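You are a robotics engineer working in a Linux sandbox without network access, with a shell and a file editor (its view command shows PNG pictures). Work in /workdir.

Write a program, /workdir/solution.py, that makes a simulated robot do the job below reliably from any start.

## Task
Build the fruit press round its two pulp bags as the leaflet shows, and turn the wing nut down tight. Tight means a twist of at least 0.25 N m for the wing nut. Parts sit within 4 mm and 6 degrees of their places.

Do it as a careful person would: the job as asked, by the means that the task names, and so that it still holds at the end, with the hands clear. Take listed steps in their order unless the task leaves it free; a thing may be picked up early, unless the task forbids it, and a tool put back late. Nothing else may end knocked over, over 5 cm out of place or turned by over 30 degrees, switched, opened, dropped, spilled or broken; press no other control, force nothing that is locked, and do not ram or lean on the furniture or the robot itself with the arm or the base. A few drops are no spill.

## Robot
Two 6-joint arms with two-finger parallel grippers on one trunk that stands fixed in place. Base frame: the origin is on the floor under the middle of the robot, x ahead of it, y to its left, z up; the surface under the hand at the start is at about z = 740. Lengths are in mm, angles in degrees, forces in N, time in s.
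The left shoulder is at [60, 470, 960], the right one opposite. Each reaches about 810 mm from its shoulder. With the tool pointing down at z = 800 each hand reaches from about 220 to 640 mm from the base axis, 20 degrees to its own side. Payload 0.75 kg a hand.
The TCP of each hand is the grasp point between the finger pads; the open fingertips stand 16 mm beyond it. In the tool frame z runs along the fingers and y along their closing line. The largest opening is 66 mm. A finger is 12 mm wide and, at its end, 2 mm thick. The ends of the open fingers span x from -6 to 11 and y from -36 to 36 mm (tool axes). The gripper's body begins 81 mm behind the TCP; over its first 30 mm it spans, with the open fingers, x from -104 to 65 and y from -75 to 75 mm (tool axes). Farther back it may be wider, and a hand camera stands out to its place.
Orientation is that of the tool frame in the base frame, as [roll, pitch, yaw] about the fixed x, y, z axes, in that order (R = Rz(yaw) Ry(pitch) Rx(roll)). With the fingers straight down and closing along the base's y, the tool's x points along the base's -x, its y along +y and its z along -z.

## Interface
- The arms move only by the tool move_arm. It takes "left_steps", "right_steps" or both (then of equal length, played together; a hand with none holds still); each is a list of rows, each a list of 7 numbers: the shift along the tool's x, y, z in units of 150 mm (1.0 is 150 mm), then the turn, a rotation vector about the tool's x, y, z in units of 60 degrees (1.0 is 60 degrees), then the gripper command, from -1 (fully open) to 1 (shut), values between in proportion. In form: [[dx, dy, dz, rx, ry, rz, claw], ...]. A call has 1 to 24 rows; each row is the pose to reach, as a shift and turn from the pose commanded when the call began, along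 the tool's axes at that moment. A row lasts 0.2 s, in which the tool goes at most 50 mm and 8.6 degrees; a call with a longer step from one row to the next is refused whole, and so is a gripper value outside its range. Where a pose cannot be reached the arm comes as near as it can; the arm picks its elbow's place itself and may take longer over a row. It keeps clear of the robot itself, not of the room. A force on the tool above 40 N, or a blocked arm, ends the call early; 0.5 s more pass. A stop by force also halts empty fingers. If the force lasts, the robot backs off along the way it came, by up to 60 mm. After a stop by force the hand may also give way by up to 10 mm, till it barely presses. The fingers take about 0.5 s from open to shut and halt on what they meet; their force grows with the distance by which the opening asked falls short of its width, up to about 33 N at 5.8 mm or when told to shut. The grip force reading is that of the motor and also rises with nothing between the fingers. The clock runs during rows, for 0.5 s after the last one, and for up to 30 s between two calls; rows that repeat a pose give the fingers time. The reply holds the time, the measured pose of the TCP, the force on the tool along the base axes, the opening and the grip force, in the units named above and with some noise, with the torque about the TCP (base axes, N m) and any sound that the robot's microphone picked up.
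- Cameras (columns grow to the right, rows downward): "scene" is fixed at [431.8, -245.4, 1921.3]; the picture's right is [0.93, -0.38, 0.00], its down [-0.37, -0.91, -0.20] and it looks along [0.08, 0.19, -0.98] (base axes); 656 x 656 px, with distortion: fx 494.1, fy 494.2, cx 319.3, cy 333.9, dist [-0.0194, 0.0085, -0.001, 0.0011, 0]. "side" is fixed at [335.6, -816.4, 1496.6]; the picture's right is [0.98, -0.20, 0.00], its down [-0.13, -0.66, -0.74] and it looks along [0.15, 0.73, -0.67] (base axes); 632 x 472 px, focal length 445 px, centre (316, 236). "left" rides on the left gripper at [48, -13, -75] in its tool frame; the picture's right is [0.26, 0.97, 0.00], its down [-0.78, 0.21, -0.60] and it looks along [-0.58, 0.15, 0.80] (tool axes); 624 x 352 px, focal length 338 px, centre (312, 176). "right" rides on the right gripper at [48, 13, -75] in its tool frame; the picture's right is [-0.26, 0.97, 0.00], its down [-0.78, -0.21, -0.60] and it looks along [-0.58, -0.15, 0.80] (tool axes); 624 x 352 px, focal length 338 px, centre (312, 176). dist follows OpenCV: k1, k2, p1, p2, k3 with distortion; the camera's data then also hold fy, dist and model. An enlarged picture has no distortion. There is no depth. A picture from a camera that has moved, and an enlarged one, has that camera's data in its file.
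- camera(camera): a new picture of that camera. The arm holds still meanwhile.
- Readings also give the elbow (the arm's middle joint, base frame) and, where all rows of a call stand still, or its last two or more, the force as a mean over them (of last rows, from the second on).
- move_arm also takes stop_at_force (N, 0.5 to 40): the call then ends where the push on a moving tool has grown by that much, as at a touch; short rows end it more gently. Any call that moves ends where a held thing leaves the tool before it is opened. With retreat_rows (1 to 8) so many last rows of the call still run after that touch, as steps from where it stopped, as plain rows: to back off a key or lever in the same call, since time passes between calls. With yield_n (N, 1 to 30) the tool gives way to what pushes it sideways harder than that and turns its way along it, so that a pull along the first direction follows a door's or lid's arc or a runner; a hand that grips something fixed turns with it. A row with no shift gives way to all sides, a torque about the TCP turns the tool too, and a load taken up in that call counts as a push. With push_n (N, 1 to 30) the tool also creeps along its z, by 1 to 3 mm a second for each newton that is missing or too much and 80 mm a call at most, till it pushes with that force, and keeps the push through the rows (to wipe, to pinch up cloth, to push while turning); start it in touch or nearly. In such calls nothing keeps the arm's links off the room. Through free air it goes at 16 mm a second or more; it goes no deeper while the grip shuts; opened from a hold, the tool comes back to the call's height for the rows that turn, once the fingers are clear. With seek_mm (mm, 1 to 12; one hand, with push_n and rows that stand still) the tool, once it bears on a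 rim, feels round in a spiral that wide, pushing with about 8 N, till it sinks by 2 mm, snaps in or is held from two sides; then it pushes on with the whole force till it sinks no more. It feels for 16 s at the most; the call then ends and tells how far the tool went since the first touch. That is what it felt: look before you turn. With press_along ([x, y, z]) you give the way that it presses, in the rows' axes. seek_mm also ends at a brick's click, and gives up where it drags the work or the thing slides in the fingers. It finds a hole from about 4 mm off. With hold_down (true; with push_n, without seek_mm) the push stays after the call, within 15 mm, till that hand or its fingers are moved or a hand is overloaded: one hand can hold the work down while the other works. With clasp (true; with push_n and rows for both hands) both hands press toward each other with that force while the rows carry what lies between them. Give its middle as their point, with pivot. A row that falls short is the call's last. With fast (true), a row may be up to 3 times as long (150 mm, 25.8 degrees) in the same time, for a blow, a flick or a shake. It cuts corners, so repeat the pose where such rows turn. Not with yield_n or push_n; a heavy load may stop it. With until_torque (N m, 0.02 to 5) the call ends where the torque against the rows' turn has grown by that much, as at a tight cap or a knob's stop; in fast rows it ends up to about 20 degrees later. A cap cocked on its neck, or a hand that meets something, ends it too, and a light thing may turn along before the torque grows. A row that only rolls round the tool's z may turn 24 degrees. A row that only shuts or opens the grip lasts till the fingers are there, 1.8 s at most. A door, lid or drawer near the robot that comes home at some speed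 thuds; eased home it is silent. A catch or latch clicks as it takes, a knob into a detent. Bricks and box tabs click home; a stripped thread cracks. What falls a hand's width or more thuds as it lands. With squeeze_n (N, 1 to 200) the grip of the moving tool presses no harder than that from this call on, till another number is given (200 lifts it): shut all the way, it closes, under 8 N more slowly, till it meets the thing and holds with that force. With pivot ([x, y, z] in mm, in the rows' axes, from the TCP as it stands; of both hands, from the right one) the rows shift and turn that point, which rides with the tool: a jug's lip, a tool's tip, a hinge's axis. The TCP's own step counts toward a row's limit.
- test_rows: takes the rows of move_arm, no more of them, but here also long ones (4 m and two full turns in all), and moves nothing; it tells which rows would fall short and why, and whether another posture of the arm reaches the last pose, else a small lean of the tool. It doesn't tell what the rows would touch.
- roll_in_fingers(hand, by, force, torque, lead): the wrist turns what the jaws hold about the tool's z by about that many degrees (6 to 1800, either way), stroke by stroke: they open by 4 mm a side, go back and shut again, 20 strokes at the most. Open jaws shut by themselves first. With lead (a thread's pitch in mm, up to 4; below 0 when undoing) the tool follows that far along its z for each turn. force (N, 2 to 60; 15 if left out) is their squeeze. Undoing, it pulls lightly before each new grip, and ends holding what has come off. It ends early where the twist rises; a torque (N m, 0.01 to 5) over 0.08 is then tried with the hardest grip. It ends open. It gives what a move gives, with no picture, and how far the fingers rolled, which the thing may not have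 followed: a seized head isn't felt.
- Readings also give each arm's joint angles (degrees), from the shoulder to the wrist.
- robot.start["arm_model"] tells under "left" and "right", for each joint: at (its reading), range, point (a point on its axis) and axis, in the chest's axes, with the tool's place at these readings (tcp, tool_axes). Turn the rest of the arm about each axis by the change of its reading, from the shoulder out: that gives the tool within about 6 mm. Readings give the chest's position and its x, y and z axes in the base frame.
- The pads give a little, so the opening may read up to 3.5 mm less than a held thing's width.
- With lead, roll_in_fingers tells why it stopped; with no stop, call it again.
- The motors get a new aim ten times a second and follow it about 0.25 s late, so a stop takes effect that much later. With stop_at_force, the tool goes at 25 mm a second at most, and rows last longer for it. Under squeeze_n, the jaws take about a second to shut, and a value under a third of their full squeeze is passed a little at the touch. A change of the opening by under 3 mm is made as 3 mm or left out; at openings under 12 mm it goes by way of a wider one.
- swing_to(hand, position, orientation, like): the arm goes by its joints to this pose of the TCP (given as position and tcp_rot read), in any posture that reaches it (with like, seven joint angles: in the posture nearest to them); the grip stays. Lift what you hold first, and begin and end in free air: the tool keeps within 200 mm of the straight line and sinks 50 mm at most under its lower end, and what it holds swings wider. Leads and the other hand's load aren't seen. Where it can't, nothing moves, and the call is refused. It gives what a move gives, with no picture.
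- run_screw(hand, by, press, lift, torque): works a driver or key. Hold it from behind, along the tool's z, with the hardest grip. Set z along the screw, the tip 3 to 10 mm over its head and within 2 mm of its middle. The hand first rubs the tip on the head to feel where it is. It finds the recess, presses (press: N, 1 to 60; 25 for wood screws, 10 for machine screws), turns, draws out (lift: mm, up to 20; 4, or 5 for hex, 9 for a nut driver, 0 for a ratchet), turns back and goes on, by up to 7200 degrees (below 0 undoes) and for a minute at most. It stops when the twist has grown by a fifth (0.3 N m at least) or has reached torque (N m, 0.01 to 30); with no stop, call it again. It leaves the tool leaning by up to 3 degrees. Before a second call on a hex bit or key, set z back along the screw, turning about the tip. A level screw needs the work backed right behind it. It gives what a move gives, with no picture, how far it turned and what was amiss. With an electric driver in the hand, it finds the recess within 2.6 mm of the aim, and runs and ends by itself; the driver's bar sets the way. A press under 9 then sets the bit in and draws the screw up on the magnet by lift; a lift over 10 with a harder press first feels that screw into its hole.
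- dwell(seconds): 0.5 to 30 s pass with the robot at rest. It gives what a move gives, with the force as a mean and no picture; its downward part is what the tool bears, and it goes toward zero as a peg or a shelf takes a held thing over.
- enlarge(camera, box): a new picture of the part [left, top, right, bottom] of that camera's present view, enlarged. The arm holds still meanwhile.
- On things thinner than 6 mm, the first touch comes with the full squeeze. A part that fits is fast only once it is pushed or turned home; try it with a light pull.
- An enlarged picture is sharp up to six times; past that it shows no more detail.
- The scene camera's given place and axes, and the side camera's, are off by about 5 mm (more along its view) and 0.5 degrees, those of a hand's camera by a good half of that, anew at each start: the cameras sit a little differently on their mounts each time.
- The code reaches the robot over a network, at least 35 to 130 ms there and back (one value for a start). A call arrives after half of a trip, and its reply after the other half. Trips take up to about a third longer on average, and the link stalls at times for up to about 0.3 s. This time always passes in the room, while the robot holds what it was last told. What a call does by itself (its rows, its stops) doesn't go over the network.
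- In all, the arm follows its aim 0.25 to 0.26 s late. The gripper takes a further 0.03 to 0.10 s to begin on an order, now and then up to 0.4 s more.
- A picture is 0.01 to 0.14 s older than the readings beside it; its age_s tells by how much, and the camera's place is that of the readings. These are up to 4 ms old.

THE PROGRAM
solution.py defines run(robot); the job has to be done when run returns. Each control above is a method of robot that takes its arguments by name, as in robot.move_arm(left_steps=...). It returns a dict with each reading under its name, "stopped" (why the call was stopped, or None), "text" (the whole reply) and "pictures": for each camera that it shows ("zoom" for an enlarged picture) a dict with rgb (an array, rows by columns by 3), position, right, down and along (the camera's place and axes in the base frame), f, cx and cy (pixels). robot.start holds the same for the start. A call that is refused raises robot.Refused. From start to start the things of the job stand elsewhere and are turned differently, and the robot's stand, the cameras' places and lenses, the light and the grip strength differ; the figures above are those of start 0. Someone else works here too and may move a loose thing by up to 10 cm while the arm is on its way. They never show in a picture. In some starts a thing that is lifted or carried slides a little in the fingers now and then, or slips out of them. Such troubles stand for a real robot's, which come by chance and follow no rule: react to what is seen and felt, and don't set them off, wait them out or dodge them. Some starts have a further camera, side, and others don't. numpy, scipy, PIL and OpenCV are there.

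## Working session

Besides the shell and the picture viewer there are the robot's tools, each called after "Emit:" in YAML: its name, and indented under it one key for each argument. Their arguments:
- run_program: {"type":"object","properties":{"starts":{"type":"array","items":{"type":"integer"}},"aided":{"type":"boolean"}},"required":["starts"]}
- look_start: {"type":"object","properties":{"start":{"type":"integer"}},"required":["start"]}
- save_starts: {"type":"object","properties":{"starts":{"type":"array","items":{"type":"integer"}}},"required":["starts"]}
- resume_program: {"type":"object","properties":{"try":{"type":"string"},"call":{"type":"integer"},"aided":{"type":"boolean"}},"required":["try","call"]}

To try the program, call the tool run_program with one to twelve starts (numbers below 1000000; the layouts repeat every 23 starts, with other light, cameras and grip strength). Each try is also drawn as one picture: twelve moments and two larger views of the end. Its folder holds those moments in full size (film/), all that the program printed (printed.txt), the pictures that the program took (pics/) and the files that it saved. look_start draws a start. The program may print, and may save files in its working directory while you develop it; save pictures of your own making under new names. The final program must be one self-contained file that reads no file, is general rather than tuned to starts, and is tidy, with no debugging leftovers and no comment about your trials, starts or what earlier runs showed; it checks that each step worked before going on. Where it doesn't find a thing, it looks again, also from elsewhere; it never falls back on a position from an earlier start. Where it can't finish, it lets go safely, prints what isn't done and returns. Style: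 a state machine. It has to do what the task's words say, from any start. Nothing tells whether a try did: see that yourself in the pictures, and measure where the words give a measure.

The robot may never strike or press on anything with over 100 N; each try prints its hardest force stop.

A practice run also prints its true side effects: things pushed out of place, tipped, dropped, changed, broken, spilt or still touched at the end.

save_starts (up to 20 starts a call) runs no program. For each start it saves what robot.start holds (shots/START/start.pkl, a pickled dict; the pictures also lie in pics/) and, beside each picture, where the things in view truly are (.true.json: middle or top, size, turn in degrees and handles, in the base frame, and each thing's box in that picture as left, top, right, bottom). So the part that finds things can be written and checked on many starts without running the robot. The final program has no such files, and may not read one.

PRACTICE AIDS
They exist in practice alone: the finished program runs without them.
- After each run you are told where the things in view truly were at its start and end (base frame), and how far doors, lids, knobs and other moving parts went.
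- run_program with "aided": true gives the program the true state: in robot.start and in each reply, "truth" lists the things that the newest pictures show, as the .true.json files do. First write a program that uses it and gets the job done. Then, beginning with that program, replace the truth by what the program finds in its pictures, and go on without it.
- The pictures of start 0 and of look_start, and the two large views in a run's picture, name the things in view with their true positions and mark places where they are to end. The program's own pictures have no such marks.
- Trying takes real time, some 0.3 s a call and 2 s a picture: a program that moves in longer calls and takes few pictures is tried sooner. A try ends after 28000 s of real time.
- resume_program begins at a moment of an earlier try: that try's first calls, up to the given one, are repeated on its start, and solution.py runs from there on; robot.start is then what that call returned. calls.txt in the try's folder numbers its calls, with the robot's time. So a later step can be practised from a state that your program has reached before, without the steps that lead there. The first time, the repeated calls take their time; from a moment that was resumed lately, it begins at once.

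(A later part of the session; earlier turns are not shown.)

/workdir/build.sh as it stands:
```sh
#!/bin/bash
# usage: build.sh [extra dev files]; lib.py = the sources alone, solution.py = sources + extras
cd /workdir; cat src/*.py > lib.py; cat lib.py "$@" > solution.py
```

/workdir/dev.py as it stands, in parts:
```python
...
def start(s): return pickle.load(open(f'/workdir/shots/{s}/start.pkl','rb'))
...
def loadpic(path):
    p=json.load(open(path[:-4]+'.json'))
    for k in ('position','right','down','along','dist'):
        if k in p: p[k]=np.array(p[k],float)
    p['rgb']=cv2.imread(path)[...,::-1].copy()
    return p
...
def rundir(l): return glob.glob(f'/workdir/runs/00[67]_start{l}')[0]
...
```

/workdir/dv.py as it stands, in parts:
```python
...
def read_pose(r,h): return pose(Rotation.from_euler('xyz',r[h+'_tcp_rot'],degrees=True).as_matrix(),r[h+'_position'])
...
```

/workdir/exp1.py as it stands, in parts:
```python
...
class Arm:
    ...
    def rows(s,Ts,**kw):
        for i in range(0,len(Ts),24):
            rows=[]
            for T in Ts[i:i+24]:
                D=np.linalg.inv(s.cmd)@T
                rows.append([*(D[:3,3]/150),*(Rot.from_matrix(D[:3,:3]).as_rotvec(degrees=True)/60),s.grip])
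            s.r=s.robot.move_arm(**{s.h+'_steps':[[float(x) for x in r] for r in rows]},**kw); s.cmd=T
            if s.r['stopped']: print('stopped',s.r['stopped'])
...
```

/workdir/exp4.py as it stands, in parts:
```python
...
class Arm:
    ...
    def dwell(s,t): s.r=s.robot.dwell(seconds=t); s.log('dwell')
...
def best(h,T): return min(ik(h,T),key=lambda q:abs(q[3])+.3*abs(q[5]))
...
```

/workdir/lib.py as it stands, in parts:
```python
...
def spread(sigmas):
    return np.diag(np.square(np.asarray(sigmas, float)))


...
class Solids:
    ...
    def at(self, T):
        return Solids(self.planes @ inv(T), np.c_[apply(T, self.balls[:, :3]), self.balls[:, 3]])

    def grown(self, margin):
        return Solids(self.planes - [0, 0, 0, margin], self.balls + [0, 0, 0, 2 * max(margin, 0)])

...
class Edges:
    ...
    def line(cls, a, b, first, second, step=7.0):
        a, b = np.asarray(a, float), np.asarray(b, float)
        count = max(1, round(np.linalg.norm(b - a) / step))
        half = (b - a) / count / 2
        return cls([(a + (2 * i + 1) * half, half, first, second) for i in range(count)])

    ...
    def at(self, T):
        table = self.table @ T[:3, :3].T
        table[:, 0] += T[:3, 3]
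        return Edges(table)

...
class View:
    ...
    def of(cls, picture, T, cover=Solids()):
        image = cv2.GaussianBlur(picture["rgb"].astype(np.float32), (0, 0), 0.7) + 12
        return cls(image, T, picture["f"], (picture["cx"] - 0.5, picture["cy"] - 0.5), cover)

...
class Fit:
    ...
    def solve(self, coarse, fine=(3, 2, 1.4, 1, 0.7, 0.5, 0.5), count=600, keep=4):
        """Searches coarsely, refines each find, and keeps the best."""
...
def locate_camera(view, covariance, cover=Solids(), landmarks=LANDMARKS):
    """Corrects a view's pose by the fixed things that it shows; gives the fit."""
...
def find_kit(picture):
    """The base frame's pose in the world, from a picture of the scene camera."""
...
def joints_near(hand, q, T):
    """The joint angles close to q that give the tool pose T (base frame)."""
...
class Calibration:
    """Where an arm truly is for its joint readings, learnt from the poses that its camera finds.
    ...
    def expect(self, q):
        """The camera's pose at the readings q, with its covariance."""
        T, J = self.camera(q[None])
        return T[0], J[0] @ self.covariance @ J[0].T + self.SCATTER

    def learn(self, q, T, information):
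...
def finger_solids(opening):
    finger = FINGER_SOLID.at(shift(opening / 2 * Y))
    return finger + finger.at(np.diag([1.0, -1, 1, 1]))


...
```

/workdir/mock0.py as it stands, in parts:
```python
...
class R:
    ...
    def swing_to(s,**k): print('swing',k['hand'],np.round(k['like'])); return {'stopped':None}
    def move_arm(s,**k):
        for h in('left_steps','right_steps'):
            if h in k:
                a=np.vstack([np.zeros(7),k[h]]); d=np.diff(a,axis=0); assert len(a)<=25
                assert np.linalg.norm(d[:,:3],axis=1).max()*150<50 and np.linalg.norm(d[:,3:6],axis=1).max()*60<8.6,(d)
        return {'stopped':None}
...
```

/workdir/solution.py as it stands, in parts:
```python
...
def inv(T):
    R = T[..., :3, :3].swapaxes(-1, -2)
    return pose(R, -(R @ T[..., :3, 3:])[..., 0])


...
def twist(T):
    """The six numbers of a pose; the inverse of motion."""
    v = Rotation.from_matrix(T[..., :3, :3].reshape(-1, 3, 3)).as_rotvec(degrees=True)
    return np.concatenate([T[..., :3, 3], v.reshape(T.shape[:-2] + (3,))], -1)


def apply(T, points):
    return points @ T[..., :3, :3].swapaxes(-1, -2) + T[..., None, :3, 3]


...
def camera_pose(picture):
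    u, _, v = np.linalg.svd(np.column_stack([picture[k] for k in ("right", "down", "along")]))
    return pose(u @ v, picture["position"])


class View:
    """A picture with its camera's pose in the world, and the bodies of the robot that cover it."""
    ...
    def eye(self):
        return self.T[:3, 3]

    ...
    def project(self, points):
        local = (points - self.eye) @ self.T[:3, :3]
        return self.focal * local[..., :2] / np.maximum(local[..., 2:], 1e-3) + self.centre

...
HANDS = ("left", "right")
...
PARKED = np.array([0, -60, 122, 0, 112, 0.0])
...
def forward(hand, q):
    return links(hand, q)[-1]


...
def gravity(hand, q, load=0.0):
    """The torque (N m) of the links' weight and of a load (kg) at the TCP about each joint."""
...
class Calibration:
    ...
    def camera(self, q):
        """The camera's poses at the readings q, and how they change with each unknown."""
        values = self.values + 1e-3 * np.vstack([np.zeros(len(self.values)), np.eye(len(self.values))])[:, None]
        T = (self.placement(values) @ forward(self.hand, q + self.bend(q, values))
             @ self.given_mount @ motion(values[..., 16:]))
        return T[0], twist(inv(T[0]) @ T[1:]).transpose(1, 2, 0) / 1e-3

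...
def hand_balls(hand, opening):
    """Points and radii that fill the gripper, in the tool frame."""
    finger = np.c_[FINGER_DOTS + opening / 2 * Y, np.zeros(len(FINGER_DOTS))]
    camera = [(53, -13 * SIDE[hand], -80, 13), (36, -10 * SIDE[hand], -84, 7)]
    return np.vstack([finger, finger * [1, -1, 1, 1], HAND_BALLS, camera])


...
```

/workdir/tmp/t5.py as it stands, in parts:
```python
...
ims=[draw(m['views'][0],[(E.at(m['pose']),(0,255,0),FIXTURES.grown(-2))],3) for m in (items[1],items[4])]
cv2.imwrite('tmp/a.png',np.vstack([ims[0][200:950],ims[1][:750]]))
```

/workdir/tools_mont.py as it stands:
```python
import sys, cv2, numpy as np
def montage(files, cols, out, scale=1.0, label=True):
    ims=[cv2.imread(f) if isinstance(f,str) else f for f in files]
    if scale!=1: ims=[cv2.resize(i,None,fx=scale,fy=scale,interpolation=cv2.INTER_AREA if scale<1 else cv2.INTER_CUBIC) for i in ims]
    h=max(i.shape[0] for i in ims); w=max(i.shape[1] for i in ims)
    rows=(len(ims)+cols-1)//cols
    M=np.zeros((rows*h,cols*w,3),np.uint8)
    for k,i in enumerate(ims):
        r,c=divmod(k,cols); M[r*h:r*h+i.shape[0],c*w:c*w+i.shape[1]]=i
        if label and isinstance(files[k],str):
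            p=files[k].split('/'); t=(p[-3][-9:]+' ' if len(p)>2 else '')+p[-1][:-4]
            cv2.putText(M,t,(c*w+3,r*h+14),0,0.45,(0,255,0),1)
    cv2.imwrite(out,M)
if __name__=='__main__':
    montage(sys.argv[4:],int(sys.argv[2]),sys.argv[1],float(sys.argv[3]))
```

```bash
cd /workdir
cat > exp5.py <<'E'


import pickle
LOG=[]
class Arm0:
    def __init__(s,robot,h): s.robot=robot; s.h=h; s.grip=-1
    def swing(s,q):
        q=np.array(q,float); T=forward(s.h,q)
        s.r=s.robot.swing_to(hand=s.h,position=list(T[:3,3]),orientation=list(Rotation.from_matrix(T[:3,:3]).as_euler('xyz',degrees=True)),like=list(np.insert(q,2,0)))
        s.cmd=T; s.q=q
    def to(s,q):
        q=np.array(q,float); n=int(max(1,np.ceil(np.abs(q-s.q).sum()/6))); rows=[]
        for p in np.linspace(s.q,q,n+1)[1:]:
            d=twist(inv(s.cmd)@forward(s.h,p)); rows.append([*(d[:3]/150),*(d[3:]/60),s.grip])
        s.r=s.robot.move_arm(**{s.h+'_steps':rows}); s.q=q; s.cmd=forward(s.h,q)
    def snap(s,tag):
        p=s.robot.camera(camera=s.h)['pictures'][s.h]
        LOG.append(dict(h=s.h,tag=tag,cmd=s.q.copy(),r={k:v for k,v in s.r.items() if k!='pictures'}))
def plans():
    out=[]
    b=np.array([40,12,70,0,98,0.])
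    sw=lambda n,step:[i*step for i in list(range(-n,n+1))+list(range(n-1,-n-1,-1))]
    e=np.eye(6)
    out.append(('A',[b+[0,0,0,14,2,25]+e[4]*d for d in sw(4,3.5)]))
    c=np.array([42,-6,100,0,68,0.])
    out.append(('B',[c+[0,0,0,0,0,25]+e[3]*d for d in sw(3,4)]))
    c=np.array([42,-22,122,0,50,0.])
    out.append(('C',[c+[0,0,0,16,0,-10]+e[5]*d for d in sw(3,14)]))
    out.append(('D',[b+[0,0,0,14,-14,25]+e[0]*d for d in (-4,0,4,0,-4,0)]))
    return out
def run(robot):
    A={h:Arm0(robot,h) for h in HANDS}
    for h in A: A[h].swing(PARKED)
    robot.enlarge(camera='scene',box=[0,0,656,656])
    for h in A:
        for tag,Q in plans():
            A[h].swing(Q[0])
            for q in Q: A[h].to(q); A[h].snap(tag)
        A[h].swing(PARKED)
    pickle.dump(LOG,open('log.pkl','wb'))
E
./build.sh exp5.py; cat > tmp/t10.py <<'E'
from dv import *
import solution as S
mount=inv(read_pose(dev.start(0),'left'))@camera_pose(dev.start(0)['pictures']['left'])
for tag,Q in S.plans():
    for q in (Q[0],Q[len(Q)//4],Q[len(Q)//2]):
        T=forward('left',q); v=View(np.zeros((352,624,3)),T@mount,338,(312,176))
        print(tag,T[:3,3],T[:3,2],'g',gravity('left',q)[3:],'press px',v.project(np.array([520,-20,819.])),'low',apply(T,hand_balls('left',66)[:,:3])[:,2].min().round())
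E
./py tmp/t10.py
```

```text
A [ 380.18  138.41 1093.29] [ 0.   -0.32 -0.95] g [-0.16  0.35  0.05] press px [262.84 114.83] low 1067.0
A [ 343.43  170.05 1088.97] [-0.18 -0.16 -0.97] g [-0.17  0.12  0.03] press px [205.3  197.03] low 1066.0
A [ 308.85  203.56 1096.17] [-0.36  0.01 -0.93] g [-0.16 -0.11  0.02] press px [148.25 286.24] low 1078.0
B [ 374.96  238.23 1057.72] [ 0.36 -0.06 -0.93] g [ 0.24  0.43 -0.01] press px [93.37 60.68] low 1037.0
B [ 348.98  209.8  1053.68] [ 0.23 -0.21 -0.95] g [0.07 0.45 0.02] press px [172.82  94.59] low 1031.0
B [ 323.42  181.   1057.72] [ 0.1  -0.35 -0.93] g [-0.1   0.43  0.05] press px [233.79 132.38] low 1030.0
C [ 283.84  211.7  1041.22] [ 0.23 -0.49 -0.84] g [-0.31  0.55 -0.04] press px [411.47  86.97] low 1015.0
C [ 283.84  211.7  1041.22] [ 0.23 -0.49 -0.84] g [-0.2   0.6   0.03] press px [323.56 125.  ] low 1016.0
C [ 283.84  211.7  1041.22] [ 0.23 -0.49 -0.84] g [-0.09  0.58  0.08] press px [233.49 101.9 ] low 1008.0
D [ 408.11  157.68 1094.84] [ 0.05 -0.33 -0.94] g [-0.16  0.38  0.05] press px [245.64  72.24] low 1067.0
D [ 385.48  134.16 1094.84] [ 0.03 -0.34 -0.94] g [-0.16  0.38  0.05] press px [271.59 102.97] low 1067.0
D [ 385.48  134.16 1094.84] [ 0.03 -0.34 -0.94] g [-0.16  0.38  0.05] press px [271.59 102.97] low 1067.0
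```

```bash
cd /workdir && sed -i 's/b+\[0,0,0,14,2,25\]+e\[4\]\*d for d in sw(4,3.5)/b+[-2,8,-12,14,12,28]+e[4]*d for d in sw(4,3.5)/; s/c+\[0,0,0,0,0,25\]+e\[3\]/c+[0,0,0,0,4,42]+e[3]/' exp5.py && ./build.sh exp5.py && ./py tmp/t10.py
```

```text
A [ 402.09  141.74 1091.03] [-0.07 -0.25 -0.97] g [-0.16  0.25  0.04] press px [232.74 115.94] low 1067.0
A [ 365.41  173.76 1091.56] [-0.25 -0.09 -0.96] g [-0.15  0.02  0.03] press px [170.15 198.61] low 1071.0
A [ 331.75  206.84 1103.52] [-0.42  0.08 -0.9 ] g [-0.13 -0.21  0.01] press px [104.61 291.11] low 1088.0
B [ 365.66  247.93 1053.98] [ 0.31 -0.02 -0.95] g [0.29 0.35 0.  ] press px [23.58  9.07] low 1035.0
B [ 339.02  218.77 1049.84] [ 0.18 -0.16 -0.97] g [0.11 0.36 0.03] press px [110.79  70.13] low 1027.0
B [ 312.81  189.22 1053.98] [ 0.05 -0.31 -0.95] g [-0.07  0.35  0.05] press px [169.93 125.47] low 1028.0
C [ 283.84  211.7  1041.22] [ 0.23 -0.49 -0.84] g [-0.31  0.55 -0.04] press px [411.47  86.97] low 1015.0
C [ 283.84  211.7  1041.22] [ 0.23 -0.49 -0.84] g [-0.2   0.6   0.03] press px [323.56 125.  ] low 1016.0
C [ 283.84  211.7  1041.22] [ 0.23 -0.49 -0.84] g [-0.09  0.58  0.08] press px [233.49 101.9 ] low 1008.0
D [ 408.11  157.68 1094.84] [ 0.05 -0.33 -0.94] g [-0.16  0.38  0.05] press px [245.64  72.24] low 1067.0
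D [ 385.48  134.16 1094.84] [ 0.03 -0.34 -0.94] g [-0.16  0.38  0.05] press px [271.59 102.97] low 1067.0
D [ 385.48  134.16 1094.84] [ 0.03 -0.34 -0.94] g [-0.16  0.38  0.05] press px [271.59 102.97] low 1067.0
```

```bash
cd /workdir && sed -i 's/c+\[0,0,0,0,4,42\]+e\[3\]/c+[0,0,0,2,4,8]+e[3]/; s/b+\[-2,8,-12,14,12,28\]/b+[-2,8,-12,14,12,14]/' exp5.py && ./build.sh exp5.py && ./py tmp/t10.py | head -6
```

```text
A [ 402.09  141.74 1091.03] [-0.07 -0.25 -0.97] g [-0.19  0.26  0.04] press px [263.43 130.07] low 1066.0
A [ 365.41  173.76 1091.56] [-0.25 -0.09 -0.96] g [-0.19  0.03  0.03] press px [222.15 219.78] low 1069.0
A [ 331.75  206.84 1103.52] [-0.42  0.08 -0.9 ] g [-0.17 -0.2   0.02] press px [181.23 315.07] low 1084.0
B [ 361.24  243.15 1052.72] [ 0.29 -0.04 -0.96] g [ 0.17  0.39 -0.02] press px [144.49 146.32] low 1030.0
B [ 334.59  213.84 1049.95] [ 0.16 -0.19 -0.97] g [-0.01  0.4   0.01] press px [215.08 157.25] low 1030.0
B [ 308.56  184.35 1055.47] [ 0.03 -0.33 -0.94] g [-0.19  0.38  0.05] press px [275.83 177.21] low 1029.0
```

Emit:
run_program:
  starts: [4,6,18,1,27]

```text
start 4: the program ran to its end; ended at 128 s after 209 calls; force stops 0; side effects: none; picture: runs/011_start4/film.png
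truly, at the start (base frame, mm): spindle sleeve middle [355.0, -175.0, 792.0], turned -90.0 degrees; stave middle [601.0, 107.0, 757.0], turned -175.0 degrees; stave middle [296.0, 111.0, 752.0], turned 0.0 degrees; stave middle [525.0, 217.0, 812.0], turned -111.0 degrees; stave middle [432.0, 168.0, 757.0], turned 174.0 degrees; stave middle [340.0, 135.0, 757.0], turned 174.0 degrees; stave middle [697.0, 421.0, 745.0], turned -63.0 degrees; stave middle [644.0, 86.0, 800.0], turned 174.0 degrees; stave middle [584.0, 422.0, 755.0], turned 90.0 degrees; stave middle [561.0, 150.0, 812.0], turned -22.0 degrees; stave middle [708.0, 298.0, 745.0], turned 161.0 degrees; top hoop middle [388.0, 308.0, 761.0], turned -124.0 degrees; pulp bag middle [624.0, -213.0, 795.0], turned 114.0 degrees; half-round board middle [325.0, -51.0, 763.0], turned -165.0 degrees; press block middle [322.0, -119.0, 764.0], turned -173.0 degrees; pulp bag middle [696.0, -335.0, 760.0], turned 99.0 degrees
truly, at the end (base frame, mm): spindle sleeve middle [355.0, -175.0, 792.0], turned -90.0 degrees; stave middle [601.0, 107.0, 757.0], turned -175.0 degrees; stave middle [296.0, 111.0, 752.0], turned 0.0 degrees; stave middle [525.0, 217.0, 812.0], turned -111.0 degrees; stave middle [432.0, 168.0, 757.0], turned 174.0 degrees; stave middle [340.0, 135.0, 757.0], turned 174.0 degrees; stave middle [697.0, 421.0, 745.0], turned -63.0 degrees; stave middle [644.0, 86.0, 800.0], turned 174.0 degrees; stave middle [584.0, 422.0, 755.0], turned 90.0 degrees; stave middle [561.0, 150.0, 812.0], turned -22.0 degrees; stave middle [708.0, 298.0, 745.0], turned 161.0 degrees; top hoop middle [388.0, 308.0, 761.0], turned -124.0 degrees; pulp bag middle [624.0, -213.0, 795.0], turned 114.0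 degrees; half-round board middle [325.0, -51.0, 763.0], turned -165.0 degrees; press block middle [322.0, -119.0, 764.0], turned -173.0 degrees; pulp bag middle [696.0, -335.0, 760.0], turned 99.0 degrees

start 6: the program ran to its end; ended at 121 s after 209 calls; force stops 0; side effects: none; picture: runs/011_start6/film.png
truly, at the start (base frame, mm): spindle sleeve middle [355.0, -175.0, 792.0], turned -90.0 degrees; stave middle [397.0, 127.0, 812.0], turned -51.0 degrees; stave middle [455.0, 110.0, 757.0], turned 170.0 degrees; stave middle [516.0, 403.0, 757.0], turned -109.0 degrees; stave middle [496.0, 233.0, 812.0], turned 24.0 degrees; stave middle [340.0, 22.0, 757.0], turned 37.0 degrees; stave middle [626.0, 111.0, 812.0], turned 85.0 degrees; stave middle [513.0, 180.0, 812.0], turned 90.0 degrees; stave middle [315.0, 106.0, 757.0], turned -14.0 degrees; stave middle [454.0, 379.0, 757.0], turned -130.0 degrees; stave middle [714.0, 390.0, 745.0], turned -47.0 degrees; top hoop middle [395.0, 230.0, 761.0], turned -90.0 degrees; pulp bag middle [595.0, -215.0, 795.0], turned -90.0 degrees; half-round board middle [510.0, -215.0, 763.0], turned -90.0 degrees; press block middle [367.0, -235.0, 764.0], turned -11.0 degrees; pulp bag middle [607.0, -378.0, 795.0], turned 48.0 degrees
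truly, at the end (base frame, mm): spindle sleeve middle [355.0, -175.0, 792.0], turned -90.0 degrees; stave middle [397.0, 127.0, 812.0], turned -51.0 degrees; stave middle [455.0, 110.0, 757.0], turned 170.0 degrees; stave middle [516.0, 403.0, 757.0], turned -109.0 degrees; stave middle [496.0, 233.0, 812.0], turned 24.0 degrees; stave middle [340.0, 22.0, 757.0], turned 37.0 degrees; stave middle [626.0, 111.0, 812.0], turned 85.0 degrees; stave middle [513.0, 180.0, 812.0], turned 90.0 degrees; stave middle [315.0, 106.0, 757.0], turned -14.0 degrees; stave middle [454.0, 379.0, 757.0], turned -130.0 degrees; stave middle [714.0, 390.0, 745.0], turned -47.0 degrees; top hoop middle [395.0, 230.0, 761.0], turned -90.0 degrees; pulp bag middle [595.0, -215.0, 795.0], turned -90.0 degrees; half-round board middle [510.0, -215.0, 763.0], turned -90.0 degrees; press block middle [367.0, -235.0, 764.0], turned -11.0 degrees; pulp bag middle [607.0, -378.0, 795.0], turned 48.0 degrees

start 18: the program ran to its end; ended at 122 s after 209 calls; force stops 0; side effects: none; picture: runs/011_start18/film.png
truly, at the start (base frame, mm): spindle sleeve middle [355.0, -175.0, 792.0], turned -90.0 degrees; stave middle [405.0, 366.0, 757.0], turned 172.0 degrees; stave middle [597.0, 81.0, 765.0], turned 111.0 degrees; stave middle [622.0, 119.0, 757.0], turned 111.0 degrees; stave middle [516.0, 302.0, 767.0], turned -93.0 degrees; stave middle [396.0, -149.0, 757.0], turned 172.0 degrees; stave middle [572.0, 417.0, 800.0], turned -95.0 degrees; stave middle [522.0, 127.0, 772.0], turned 83.0 degrees; stave middle [536.0, 376.0, 757.0], turned 172.0 degrees; stave middle [631.0, 177.0, 812.0], turned 110.0 degrees; stave middle [337.0, 85.0, 757.0],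 turned 172.0 degrees; top hoop middle [395.0, 230.0, 761.0], turned -90.0 degrees; pulp bag middle [595.0, -215.0, 795.0], turned -90.0 degrees; half-round board middle [510.0, -215.0, 763.0], turned -90.0 degrees; press block middle [394.0, -243.0, 764.0], turned -124.0 degrees; pulp bag middle [618.0, -404.0, 795.0], turned -120.0 degrees
truly, at the end (base frame, mm): spindle sleeve middle [355.0, -175.0, 792.0], turned -90.0 degrees; stave middle [405.0, 366.0, 757.0], turned 172.0 degrees; stave middle [597.0, 81.0, 765.0], turned 111.0 degrees; stave middle [622.0, 119.0, 757.0], turned 111.0 degrees; stave middle [516.0, 302.0, 767.0], turned -93.0 degrees; stave middle [396.0, -149.0, 757.0], turned 172.0 degrees; stave middle [572.0, 417.0, 800.0], turned -95.0 degrees; stave middle [522.0, 127.0, 772.0], turned 83.0 degrees; stave middle [536.0, 376.0, 757.0], turned 172.0 degrees; stave middle [631.0, 177.0, 812.0], turned 110.0 degrees; stave middle [337.0, 85.0, 757.0], turned 172.0 degrees; top hoop middle [395.0, 230.0, 761.0], turned -90.0 degrees; pulp bag middle [595.0, -215.0, 795.0], turned -90.0 degrees; half-round board middle [510.0, -215.0, 763.0], turned -90.0 degrees; press block middle [394.0, -243.0, 764.0], turned -124.0 degrees; pulp bag middle [618.0, -404.0, 795.0], turned -120.0 degrees

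start 1: the program ran to its end; ended at 121 s after 209 calls; force stops 0; side effects: none; picture: runs/011_start1/film.png
truly, at the start (base frame, mm): spindle sleeve middle [405.0, -125.0, 792.0], turned -90.0 degrees; stave middle [633.0, 531.0, 745.0], turned -12.0 degrees; stave middle [419.0, 357.0, 812.0], turned -45.0 degrees; stave middle [637.0, 383.0, 802.0], turned 0.0 degrees; stave middle [381.0, 76.0, 757.0], turned 46.0 degrees; stave middle [490.0, 400.0, 767.0], turned -177.0 degrees; stave middle [681.0, 326.0, 757.0], turned 178.0 degrees; stave middle [679.0, 174.0, 757.0], turned -166.0 degrees; stave middle [379.0, 348.0, 757.0], turned -21.0 degrees; stave middle [585.0, 431.0, 757.0], turned 174.0 degrees; stave middle [496.0, 429.0, 757.0], turned 2.0 degrees; top hoop middle [444.0, 234.0, 761.0], turned -179.0 degrees; pulp bag middle [677.0, -175.0, 795.0], turned 139.0 degrees; half-round board middle [560.0, -165.0, 763.0], turned -90.0 degrees; press block middle [694.0, -264.0, 762.0], turned -159.0 degrees; pulp bag middle [540.0, -446.0, 760.0], turned -134.0 degrees
truly, at the end (base frame, mm): spindle sleeve middle [405.0, -125.0, 792.0], turned -90.0 degrees; stave middle [633.0, 531.0, 745.0], turned -12.0 degrees; stave middle [419.0, 357.0, 812.0], turned -45.0 degrees; stave middle [637.0, 383.0, 802.0], turned 0.0 degrees; stave middle [381.0, 76.0, 757.0], turned 46.0 degrees; stave middle [490.0, 400.0, 767.0], turned -177.0 degrees; stave middle [681.0, 326.0, 757.0], turned 178.0 degrees; stave middle [679.0, 174.0, 757.0], turned -166.0 degrees; stave middle [379.0, 348.0, 757.0], turned -21.0 degrees; stave middle [585.0, 431.0, 757.0], turned 174.0 degrees; stave middle [496.0, 429.0, 757.0],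 turned 2.0 degrees; top hoop middle [444.0, 234.0, 761.0], turned -179.0 degrees; pulp bag middle [677.0, -175.0, 795.0], turned 139.0 degrees; half-round board middle [560.0, -165.0, 763.0], turned -90.0 degrees; press block middle [694.0, -264.0, 762.0], turned -159.0 degrees; pulp bag middle [540.0, -446.0, 760.0], turned -134.0 degrees

start 27: the program ran to its end; ended at 114 s after 209 calls; force stops 0; side effects: none; picture: runs/011_start27/film.png
truly, at the start (base frame, mm): spindle sleeve middle [355.0, -175.0, 792.0], turned -90.0 degrees; stave middle [601.0, 107.0, 757.0], turned -175.0 degrees; stave middle [296.0, 111.0, 752.0], turned 0.0 degrees; stave middle [525.0, 217.0, 812.0], turned -111.0 degrees; stave middle [432.0, 168.0, 757.0], turned 174.0 degrees; stave middle [340.0, 135.0, 757.0], turned 174.0 degrees; stave middle [696.0, 422.0, 745.0], turned -63.0 degrees; stave middle [644.0, 86.0, 800.0], turned 174.0 degrees; stave middle [584.0, 422.0, 755.0], turned 90.0 degrees; stave middle [561.0, 150.0, 812.0], turned -22.0 degrees; stave middle [708.0, 298.0, 745.0], turned 161.0 degrees; top hoop middle [388.0, 308.0, 761.0], turned -124.0 degrees; pulp bag middle [624.0, -213.0, 795.0], turned 114.0 degrees; half-round board middle [325.0, -51.0, 763.0], turned -165.0 degrees; press block middle [322.0, -119.0, 764.0], turned -173.0 degrees; pulp bag middle [696.0, -335.0, 760.0], turned 99.0 degrees
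truly, at the end (base frame, mm): spindle sleeve middle [355.0, -175.0, 792.0], turned -90.0 degrees; stave middle [601.0, 107.0, 757.0], turned -175.0 degrees; stave middle [296.0, 111.0, 752.0], turned 0.0 degrees; stave middle [525.0, 217.0, 812.0], turned -111.0 degrees; stave middle [432.0, 168.0, 757.0], turned 174.0 degrees; stave middle [340.0, 135.0, 757.0], turned 174.0 degrees; stave middle [696.0, 422.0, 745.0], turned -63.0 degrees; stave middle [644.0, 86.0, 800.0], turned 174.0 degrees; stave middle [584.0, 422.0, 755.0], turned 90.0 degrees; stave middle [561.0, 150.0, 812.0], turned -22.0 degrees; stave middle [708.0, 298.0, 745.0], turned 161.0 degrees; top hoop middle [388.0, 308.0, 761.0], turned -124.0 degrees; pulp bag middle [624.0, -213.0, 795.0], turned 114.0 degrees; half-round board middle [325.0, -51.0, 763.0], turned -165.0 degrees; press block middle [322.0, -119.0, 764.0], turned -173.0 degrees; pulp bag middle [696.0, -335.0, 760.0], turned 99.0 degrees
```

```bash
cd /workdir && cat > tmp/t11.py <<'E'
from dv import *
ALL={}
for l in (4,6,18,1,27):
    d=f'runs/011_start{l}'; base=find_kit(dev.loadpic(glob.glob(d+'/pics/*zoom.png')[0])); st=dev.start(l); log=pickle.load(open(d+'/log.pkl','rb'))
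    for h in HANDS:
        mount=inv(read_pose(st,h))@camera_pose(st['pictures'][h]); c=Calibration(h,base,mount); S=[]; c.SCATTER=spread([2,2,2,.6,.6,.6])
        for f,e in zip(sorted(glob.glob(d+f'/pics/*_{h}.png'))[1:],[e for e in log if e['h']==h]):
            p=dev.loadpic(f); q=joints_near(h,np.delete(e['r'][h+'_joint angles'],2),camera_pose(p)@inv(mount))
            T,cov=c.expect(q); best=None
            if S and S[-1]['tag']==e['tag'] and S[-1]['ql']>.7: T=S[-1]['T']@inv(c.expect(S[-1]['q'])[0])@T
            for w in (0,1,4):
                v=View.of(p,T,finger_solids(66).grown(3).at(T@inv(mount))); f=locate_camera(v,cov+w*spread([3,3,3,1,1,1]))
                if best is None or f.quality>best[0].quality+.02: best=f,v.T
                if f.quality>.78: break
            f,T=best
            if f.quality>.7: c.learn(q,T,f.information)
            S.append(dict(q=q,T=T,info=f.information,ql=f.quality,tag=e['tag'],cmd=e['cmd']))
        ALL[l,h]=(c,S); print(l,h,np.min([s['ql'] for s in S]).round(2),np.median([s['ql'] for s in S]).round(2),end='; ')
pickle.dump(ALL,open('tmp/cal3.pkl','wb'))
E
./py tmp/t11.py; cat > tmp/t12.py <<'E'
from dv import *
ALL=pickle.load(open('tmp/cal3.pkl','rb'))
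im=np.full((1250,1800,3),255,np.uint8); cols=[(0,0,0),(0,140,255),(0,170,0),(255,0,0),(0,0,255),(200,0,200)]
for i,((l,h),(c,S)) in enumerate(ALL.items()):
    x0=(i%2)*900+30; y0=(i//2)*250+125
    c.SIGMAS=c.SIGMAS.copy(); c.SIGMAS[12:16]=1e-3; c.values[12:16]=0; c.learn(*c.sightings[-1]); E=[]
    for s in S:
        T,J=c.camera(s['q'][None]); e=twist(inv(T[0])@s['T']); J=J[0][:,6:12]
        W=s['info']@np.linalg.inv(np.eye(6)+spread([.3]*3+[.06]*3)@s['info']); E.append(np.linalg.solve(J.T@W@J+np.diag([3,3,3,.3,.3,.3]),J.T@W@e))
    E=np.array(E); xs=x0+np.arange(len(S))*17
    for k in range(-3,4): cv2.line(im,(x0,y0+k*35),(x0+840,y0+k*35),(220,220,220) if k else (150,150,150))
    for k in (17,30,43): cv2.line(im,(x0+k*17-8,y0-110),(x0+k*17-8,y0+110),(150,150,150))
    for j in range(6): cv2.polylines(im,[np.c_[xs,y0-35*E[:,j]].astype(np.int32)],False,cols[j],1+(j>2),cv2.LINE_AA)
    cv2.putText(im,f'{l} {h} off {c.values[6:12].round(1)}',(x0,y0-105),0,.5,(0,0,0))
cv2.imwrite('tmp/a.png',im)
print(np.array([gravity(h,s['q'])[4] for s in S[:17]]));print(np.array([gravity(h,s['q'])[3] for s in S[17:30]]));print(np.array([gravity(h,s['q'])[5] for s in S[30:43]]))
E
./py tmp/t12.py
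```

```text
4 left 0.76 0.81; 4 right 0.73 0.81; 6 left 0.75 0.82; 6 right 0.64 0.76; 18 left 0.7 0.78; 18 right 0.75 0.8; 1 left 0.81 0.85; 1 right 0.7 0.76; 27 left 0.78 0.81; 27 right 0.76 0.85; [ 0.24  0.19  0.14  0.08  0.02 -0.04 -0.1  -0.16 -0.21 -0.16 -0.1  -0.05  0.01  0.06  0.12  0.19  0.24]
[ 0.17  0.12  0.05 -0.01 -0.06 -0.12 -0.18 -0.13 -0.07 -0.01  0.05  0.11  0.17]
[-0.03 -0.01  0.01  0.03  0.05  0.07  0.08  0.07  0.05  0.03  0.01 -0.01 -0.03]
```

View /workdir/tmp/a.png

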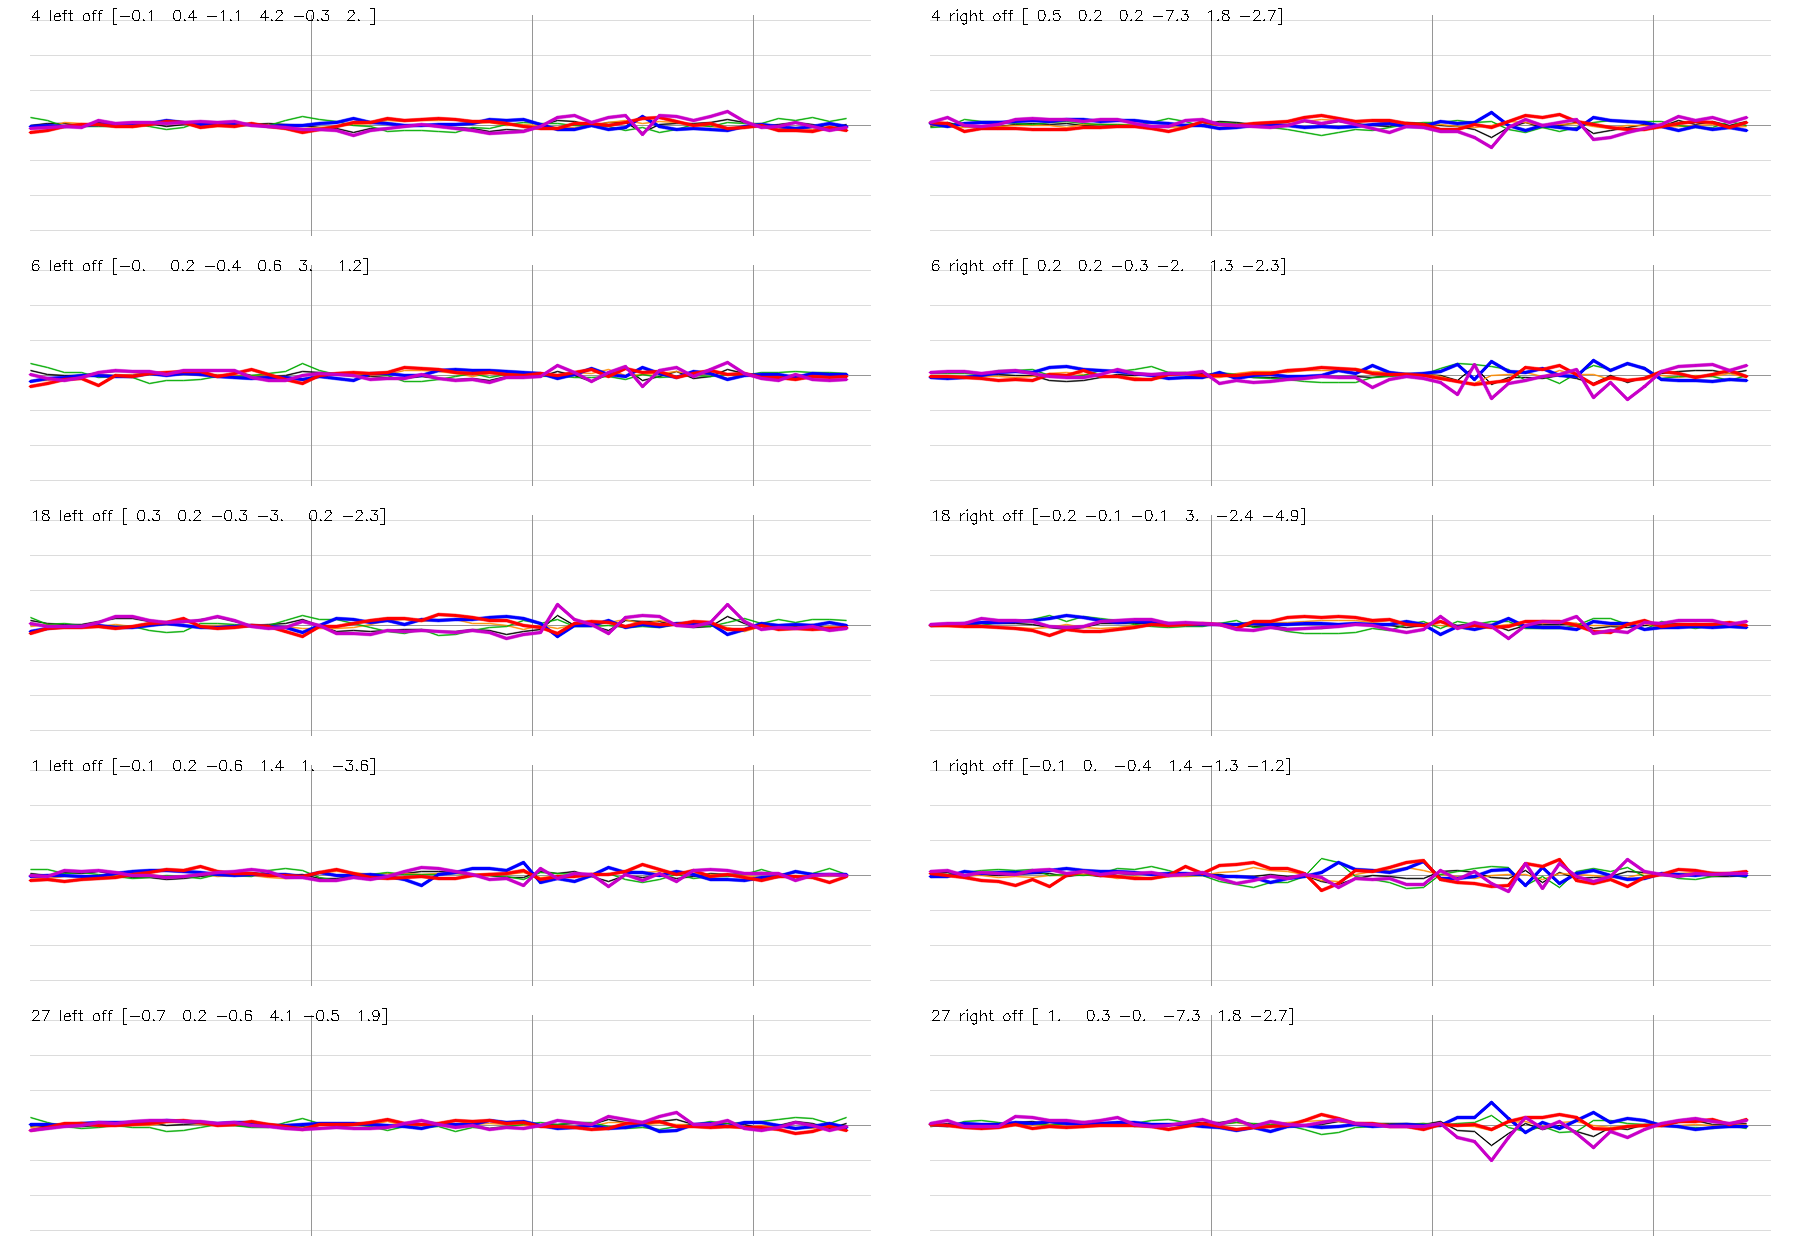

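```bash
cd /workdir && cat > tmp/t13.py <<'E'
from dv import *
A3=pickle.load(open('tmp/cal3.pkl','rb')); A2=pickle.load(open('tmp/cal2.pkl','rb'))
for key in [(4,'right'),(4,'left'),(6,'left'),(18,'right'),(1,'right')]:
    c,S=A3[key]; c.SCATTER=Calibration.SCATTER; c.sightings=[]
    for s in S+A2[key][1][3:]:
        if s['ql']>.7: c.sightings.append((s['q'],s['T'],s['info']@np.linalg.inv(np.eye(6)+c.SCATTER@s['info'])))
    c.learn(s['q'],s['T'],s['info']);c.learn(s['q'],s['T'],s['info'])
    print(key,c.values)
    log=[e for e in pickle.load(open(dev.rundir(key[0])+'/log.pkl','rb')) if e['h']==key[1]]
    for s,e0 in zip(A2[key][1],log):
        T,J=c.camera(s['q'][None]); e=twist(inv(T[0])@s['T']); J=J[0][:,6:12]
        W=s['info']@np.linalg.inv(np.eye(6)+spread([.3]*3+[.06]*3)@s['info']); d=np.linalg.solve(J.T@W@J+np.diag([1,1,1,.1,.1,.1]),J.T@W@e)
        print('   e',e,'dq',d,'q-cmd',(s['q']-s['cmd']).round(1),e0['r']['stopped'])
E
./py tmp/t13.py
```

```text
(4, 'right') [-16.22   7.46   2.66  -0.5   -0.34   0.92   0.41   0.5   -0.09  -7.16   1.79  -2.98  -0.02   0.02  -0.11  -0.02   2.48  -1.09  -4.99  -0.04   0.11   0.03]
   e [-2.41 -6.67 13.    3.18 -2.19  0.57] dq [0.1  1.21 1.26 0.26 1.37 1.29] q-cmd [-0.   0.2  1.8 -0.3 -0.6 -0.3] None
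   e [ -1.95 -12.31   5.16   2.17  -1.19   0.04] dq [-0.54 -0.04  1.8   1.39  1.68  0.48] q-cmd [ 0.1  1.4 -1.2  0.3 -0.4  0.3] None
   e [-2.76 -5.03 -3.79 -0.51  0.32  1.08] dq [-0.29 -1.15  1.14  1.01  0.05  0.74] q-cmd [ 12.3   7.5  -9.1  14.9  13.2 104.4] stopped (right hand): the force on the tool passed its limit at 40 N (the readings are from after the stop); the commanded pose is now the measured one
   e [ 3.29  2.58 -3.5  -0.29  1.23 -0.23] dq [-0.22 -0.12 -0.8   0.15 -0.09 -0.58] q-cmd [ 0.   1.2 -0.2 -0.2  0.2 -0.3] None
   e [ 0.5   8.3   3.63  1.21 -0.15  0.38] dq [-0.13 -0.02 -0.01  0.21  0.03  0.15] q-cmd [-0.1  0.2  1.   0.2 -0.4  0.3] None
   e [-1.15  1.56  0.26  0.27  0.2   0.07] dq [-0.21  0.14 -0.1   0.17  0.12 -0.22] q-cmd [ 0.2  2.1 -0.2 -0.2  0.1 -0. ] None
(4, 'left') [-12.21   7.97   2.02  -0.13   0.2    0.22  -0.1    0.37  -0.92   4.16  -0.4    1.94  -0.     0.01   0.     0.04  -1.17  -0.69   4.49  -0.01   0.13   0.1 ]
   e [ 0.02 -0.04 -1.75 -0.57 -0.44  0.02] dq [-0.04 -0.38  0.24 -0.05 -0.42 -0.25] q-cmd [-0.1  0.5 -0.1 -0.4 -0.  -0.2] None
   e [ 0.47 -1.22  0.17 -0.06  0.05 -0.32] dq [-0.09 -0.24  0.5   0.19 -0.22  0.24] q-cmd [ 0.1 -0.3  1.7  0.1 -1.  -0.1] None
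   e [-0.52  1.09 -0.67  0.06  0.12 -0.14] dq [ 0.08 -0.01 -0.18 -0.06  0.19  0.24] q-cmd [ 0.   3.2 -1.8  0.3  1.1 -0.2] None
   e [ 1.87 -0.13  0.75  0.03 -0.24  0.08] dq [-0.03 -0.13  0.35  0.14 -0.16 -0.38] q-cmd [ 0.3  1.   0.1 -0.6  0.1  0.3] None
   e [ 0.27 -1.06 -0.18 -0.19 -0.04 -0.06] dq [ 0.01 -0.09  0.11  0.   -0.09  0.03] q-cmd [-0.2  0.4  0.7  0.  -0.3  0.3] None
   e [ 0.3   0.68 -0.43  0.12 -0.06 -0.02] dq [-0.1   0.04 -0.09  0.09  0.15 -0.07] q-cmd [ 0.1  2.  -0.1 -0.4  0.2 -0.1] None
(6, 'left') [ 8.69  9.72  2.59  0.02  0.01  0.11 -0.05  0.37 -0.36  0.7   2.99  1.11 -0.02  0.    0.11  0.06  1.36  1.2  -0.17 -0.1   0.01 -0.02]
   e [ 4.79 -4.69  9.3   1.56  1.38 -0.05] dq [-0.12  0.21  2.04 -0.16  0.35 -0.24] q-cmd [-0.1 -0.   2.  -0.2 -0.5 -0.3] None
   e [ 2.81 -5.37  1.06 -0.21  0.04  0.15] dq [-0.22 -0.95  2.06  0.13 -0.52 -0.45] q-cmd [ 0.1  0.8  0.3  0.3 -0.1  0. ] None
   e [ 0.06 -1.    1.41 -0.2  -0.23  0.09] dq [-0.06 -0.04  0.33  0.24 -0.22 -0.17] q-cmd [-0.   2.   0.6  0.2 -0.2  0.3] None
   e [ 1.71 -0.38  0.54  0.02 -0.18 -0.05] dq [-0.02 -0.2   0.36  0.13 -0.17 -0.19] q-cmd [ 0.3  1.2 -0.2 -0.6  0.1  0.2] None
   e [ 1.   -1.45  0.18 -0.22 -0.19 -0.  ] dq [-0.09 -0.07  0.14  0.07 -0.1  -0.17] q-cmd [-0.3  0.3  1.   0.2 -0.4  0.2] None
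   e [ 0.78 -0.43  0.53 -0.09 -0.11 -0.04] dq [-0.07 -0.11  0.28  0.03 -0.21 -0.16] q-cmd [ 0.2  1.7  0.  -0.4 -0.  -0.4] None
(18, 'right') [ 8.79  9.58  3.43  0.16  0.21 -0.66 -0.29 -0.13  0.02  3.05 -2.64 -5.14 -0.01 -0.03  0.03  0.16  2.23 -0.58  1.41  0.32  0.25  0.13]
   e [ 3.31  2.56 -6.47 -1.85  0.81 -0.21] dq [ 0.02 -0.71 -0.56 -0.32 -0.79 -0.18] q-cmd [-0.1  0.1  0.2 -0.5 -0.3 -0.2] None
   e [-0.66 -1.68 -0.48  0.16 -0.12  0.39] dq [-0.07 -0.19  0.33  0.29  0.14  0.51] q-cmd [ 0.1  0.2  1.   0.2 -0.7 -0.3] None
   e [ 1.63  0.57  0.02  0.08 -0.11  0.24] dq [ 0.11 -0.36  0.64 -0.06 -0.15  0.37] q-cmd [ 0.1  2.9 -0.6  0.3  0.7  0.4] None
   e [-1.96  0.69  0.42  0.11  0.32 -0.02] dq [-0.21 -0.13  0.37  0.25 -0.09 -0.58] q-cmd [ 0.4  0.9 -0.  -0.7  0.2  0.2] None
   e [-0.75 -1.27  0.14 -0.18  0.11  0.03] dq [-0.04 -0.03  0.12  0.03 -0.12 -0.1 ] q-cmd [-0.2  0.6  0.5  0.3  0.1  0.2] None
   e [ 0.17 -0.06 -0.22 -0.03 -0.05 -0.02] dq [ 0.03 -0.02 -0.04 -0.05  0.03  0.06] q-cmd [ 0.1  2.  -0.2 -0.4  0.2  0. ] None
(1, 'right') [-8.71 -4.14  1.79 -0.02  0.07 -0.38 -0.17  0.15 -0.4   1.52 -1.36 -1.45  0.01 -0.   -0.06  0.01 -1.55  1.44  1.86  0.19  0.05  0.05]
   e [ 0.71  0.83 -4.17 -0.81  0.29 -0.14] dq [-0.01 -0.48 -0.15 -0.25 -0.16 -0.1 ] q-cmd [ 0.   0.   0.4 -0.4 -0.3 -0.2] None
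   e [-0.51 -1.24 -0.86  0.02  0.08  0.01] dq [ 0.05 -0.22  0.25  0.12  0.09  0.16] q-cmd [ 0.1 -0.1  1.9  0.2 -0.8 -0. ] None
   e [ 0.77  0.81 -1.36  0.15 -0.1  -0.09] dq [ 0.08 -0.25  0.2  -0.2   0.01  0.01] q-cmd [-0.1  1.1  2.1  0.6 -0.8  0.1] None
   e [-2.72 -0.08  0.44 -0.04  0.36 -0.07] dq [-0.01 -0.31  0.38  0.05 -0.18 -0.24] q-cmd [ 0.   1.  -0.3 -0.5  0.2 -0.2] None
   e [-0.94 -1.9  -2.54 -0.27  0.09  0.01] dq [-0.08 -0.   -0.    0.   -0.03 -0.07] q-cmd [-0.2  0.5  0.6  0.2  0.1  0.2] None
   e [-0.16 -0.69 -0.3  -0.13 -0.11 -0.08] dq [ 0.03 -0.11  0.11 -0.12 -0.03  0.02] q-cmd [ 0.1  1.7 -0.1 -0.5  0.1  0.1] None
```

```bash
cd /workdir && python - <<'E'
s=open('exp5.py').read()
s=s[:s.index('def plans')]+'''def run(robot):
    A={h:Arm0(robot,h) for h in HANDS}; park=np.array([0,-45,118,0,107,0.])
    for h in A: A[h].swing(park)
    robot.enlarge(camera='scene',box=[0,0,656,656])
    for h in A:
        a=A[h]
        for q in ([33,46.5,24,26,113,22],[33,30,50,26,104,22],[40,12,70,14,84,25],[33,46.5,24,26,113,22]):
            q=np.array(q,float); a.swing(q); a.snap('swing')
            a.r=robot.dwell(seconds=1.5); a.snap('dwell')
            a.to(q); a.snap('zero')
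            a.to(q+[0,-3,6,0,-3,0]); a.snap('back')
            a.to(q); a.snap('again')
            a.swing(park)
    pickle.dump(LOG,open('log.pkl','wb'))
'''
open('exp6.py','w').write(s)
E
./build.sh exp6.py
```

```text
(no output)
```

Emit:
run_program:
  starts: [6]

```text
start 6: the program ran to its end; ended at 85 s after 91 calls; force stops 0; side effects: none; picture: runs/012_start6/film.png
truly, at the start (base frame, mm): spindle sleeve middle [355.0, -175.0, 792.0], turned -90.0 degrees; stave middle [397.0, 127.0, 812.0], turned -51.0 degrees; stave middle [455.0, 110.0, 757.0], turned 170.0 degrees; stave middle [516.0, 403.0, 757.0], turned -109.0 degrees; stave middle [496.0, 233.0, 812.0], turned 24.0 degrees; stave middle [340.0, 22.0, 757.0], turned 37.0 degrees; stave middle [626.0, 111.0, 812.0], turned 85.0 degrees; stave middle [513.0, 180.0, 812.0], turned 90.0 degrees; stave middle [315.0, 106.0, 757.0], turned -14.0 degrees; stave middle [454.0, 379.0, 757.0], turned -130.0 degrees; stave middle [714.0, 390.0, 745.0], turned -47.0 degrees; top hoop middle [395.0, 230.0, 761.0], turned -90.0 degrees; pulp bag middle [595.0, -215.0, 795.0], turned -90.0 degrees; half-round board middle [510.0, -215.0, 763.0], turned -90.0 degrees; press block middle [367.0, -235.0, 764.0], turned -11.0 degrees; pulp bag middle [607.0, -378.0, 795.0], turned 48.0 degrees
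truly, at the end (base frame, mm): spindle sleeve middle [355.0, -175.0, 792.0], turned -90.0 degrees; stave middle [397.0, 127.0, 812.0], turned -51.0 degrees; stave middle [455.0, 110.0, 757.0], turned 170.0 degrees; stave middle [516.0, 403.0, 757.0], turned -109.0 degrees; stave middle [496.0, 233.0, 812.0], turned 24.0 degrees; stave middle [340.0, 22.0, 757.0], turned 37.0 degrees; stave middle [626.0, 111.0, 812.0], turned 85.0 degrees; stave middle [513.0, 180.0, 812.0], turned 90.0 degrees; stave middle [315.0, 106.0, 757.0], turned -14.0 degrees; stave middle [454.0, 379.0, 757.0], turned -130.0 degrees; stave middle [714.0, 390.0, 745.0], turned -47.0 degrees; top hoop middle [395.0, 230.0, 761.0], turned -90.0 degrees; pulp bag middle [595.0, -215.0, 795.0], turned -90.0 degrees; half-round board middle [510.0, -215.0, 763.0], turned -90.0 degrees; press block middle [367.0, -235.0, 764.0], turned -11.0 degrees; pulp bag middle [607.0, -378.0, 795.0], turned 48.0 degrees
```

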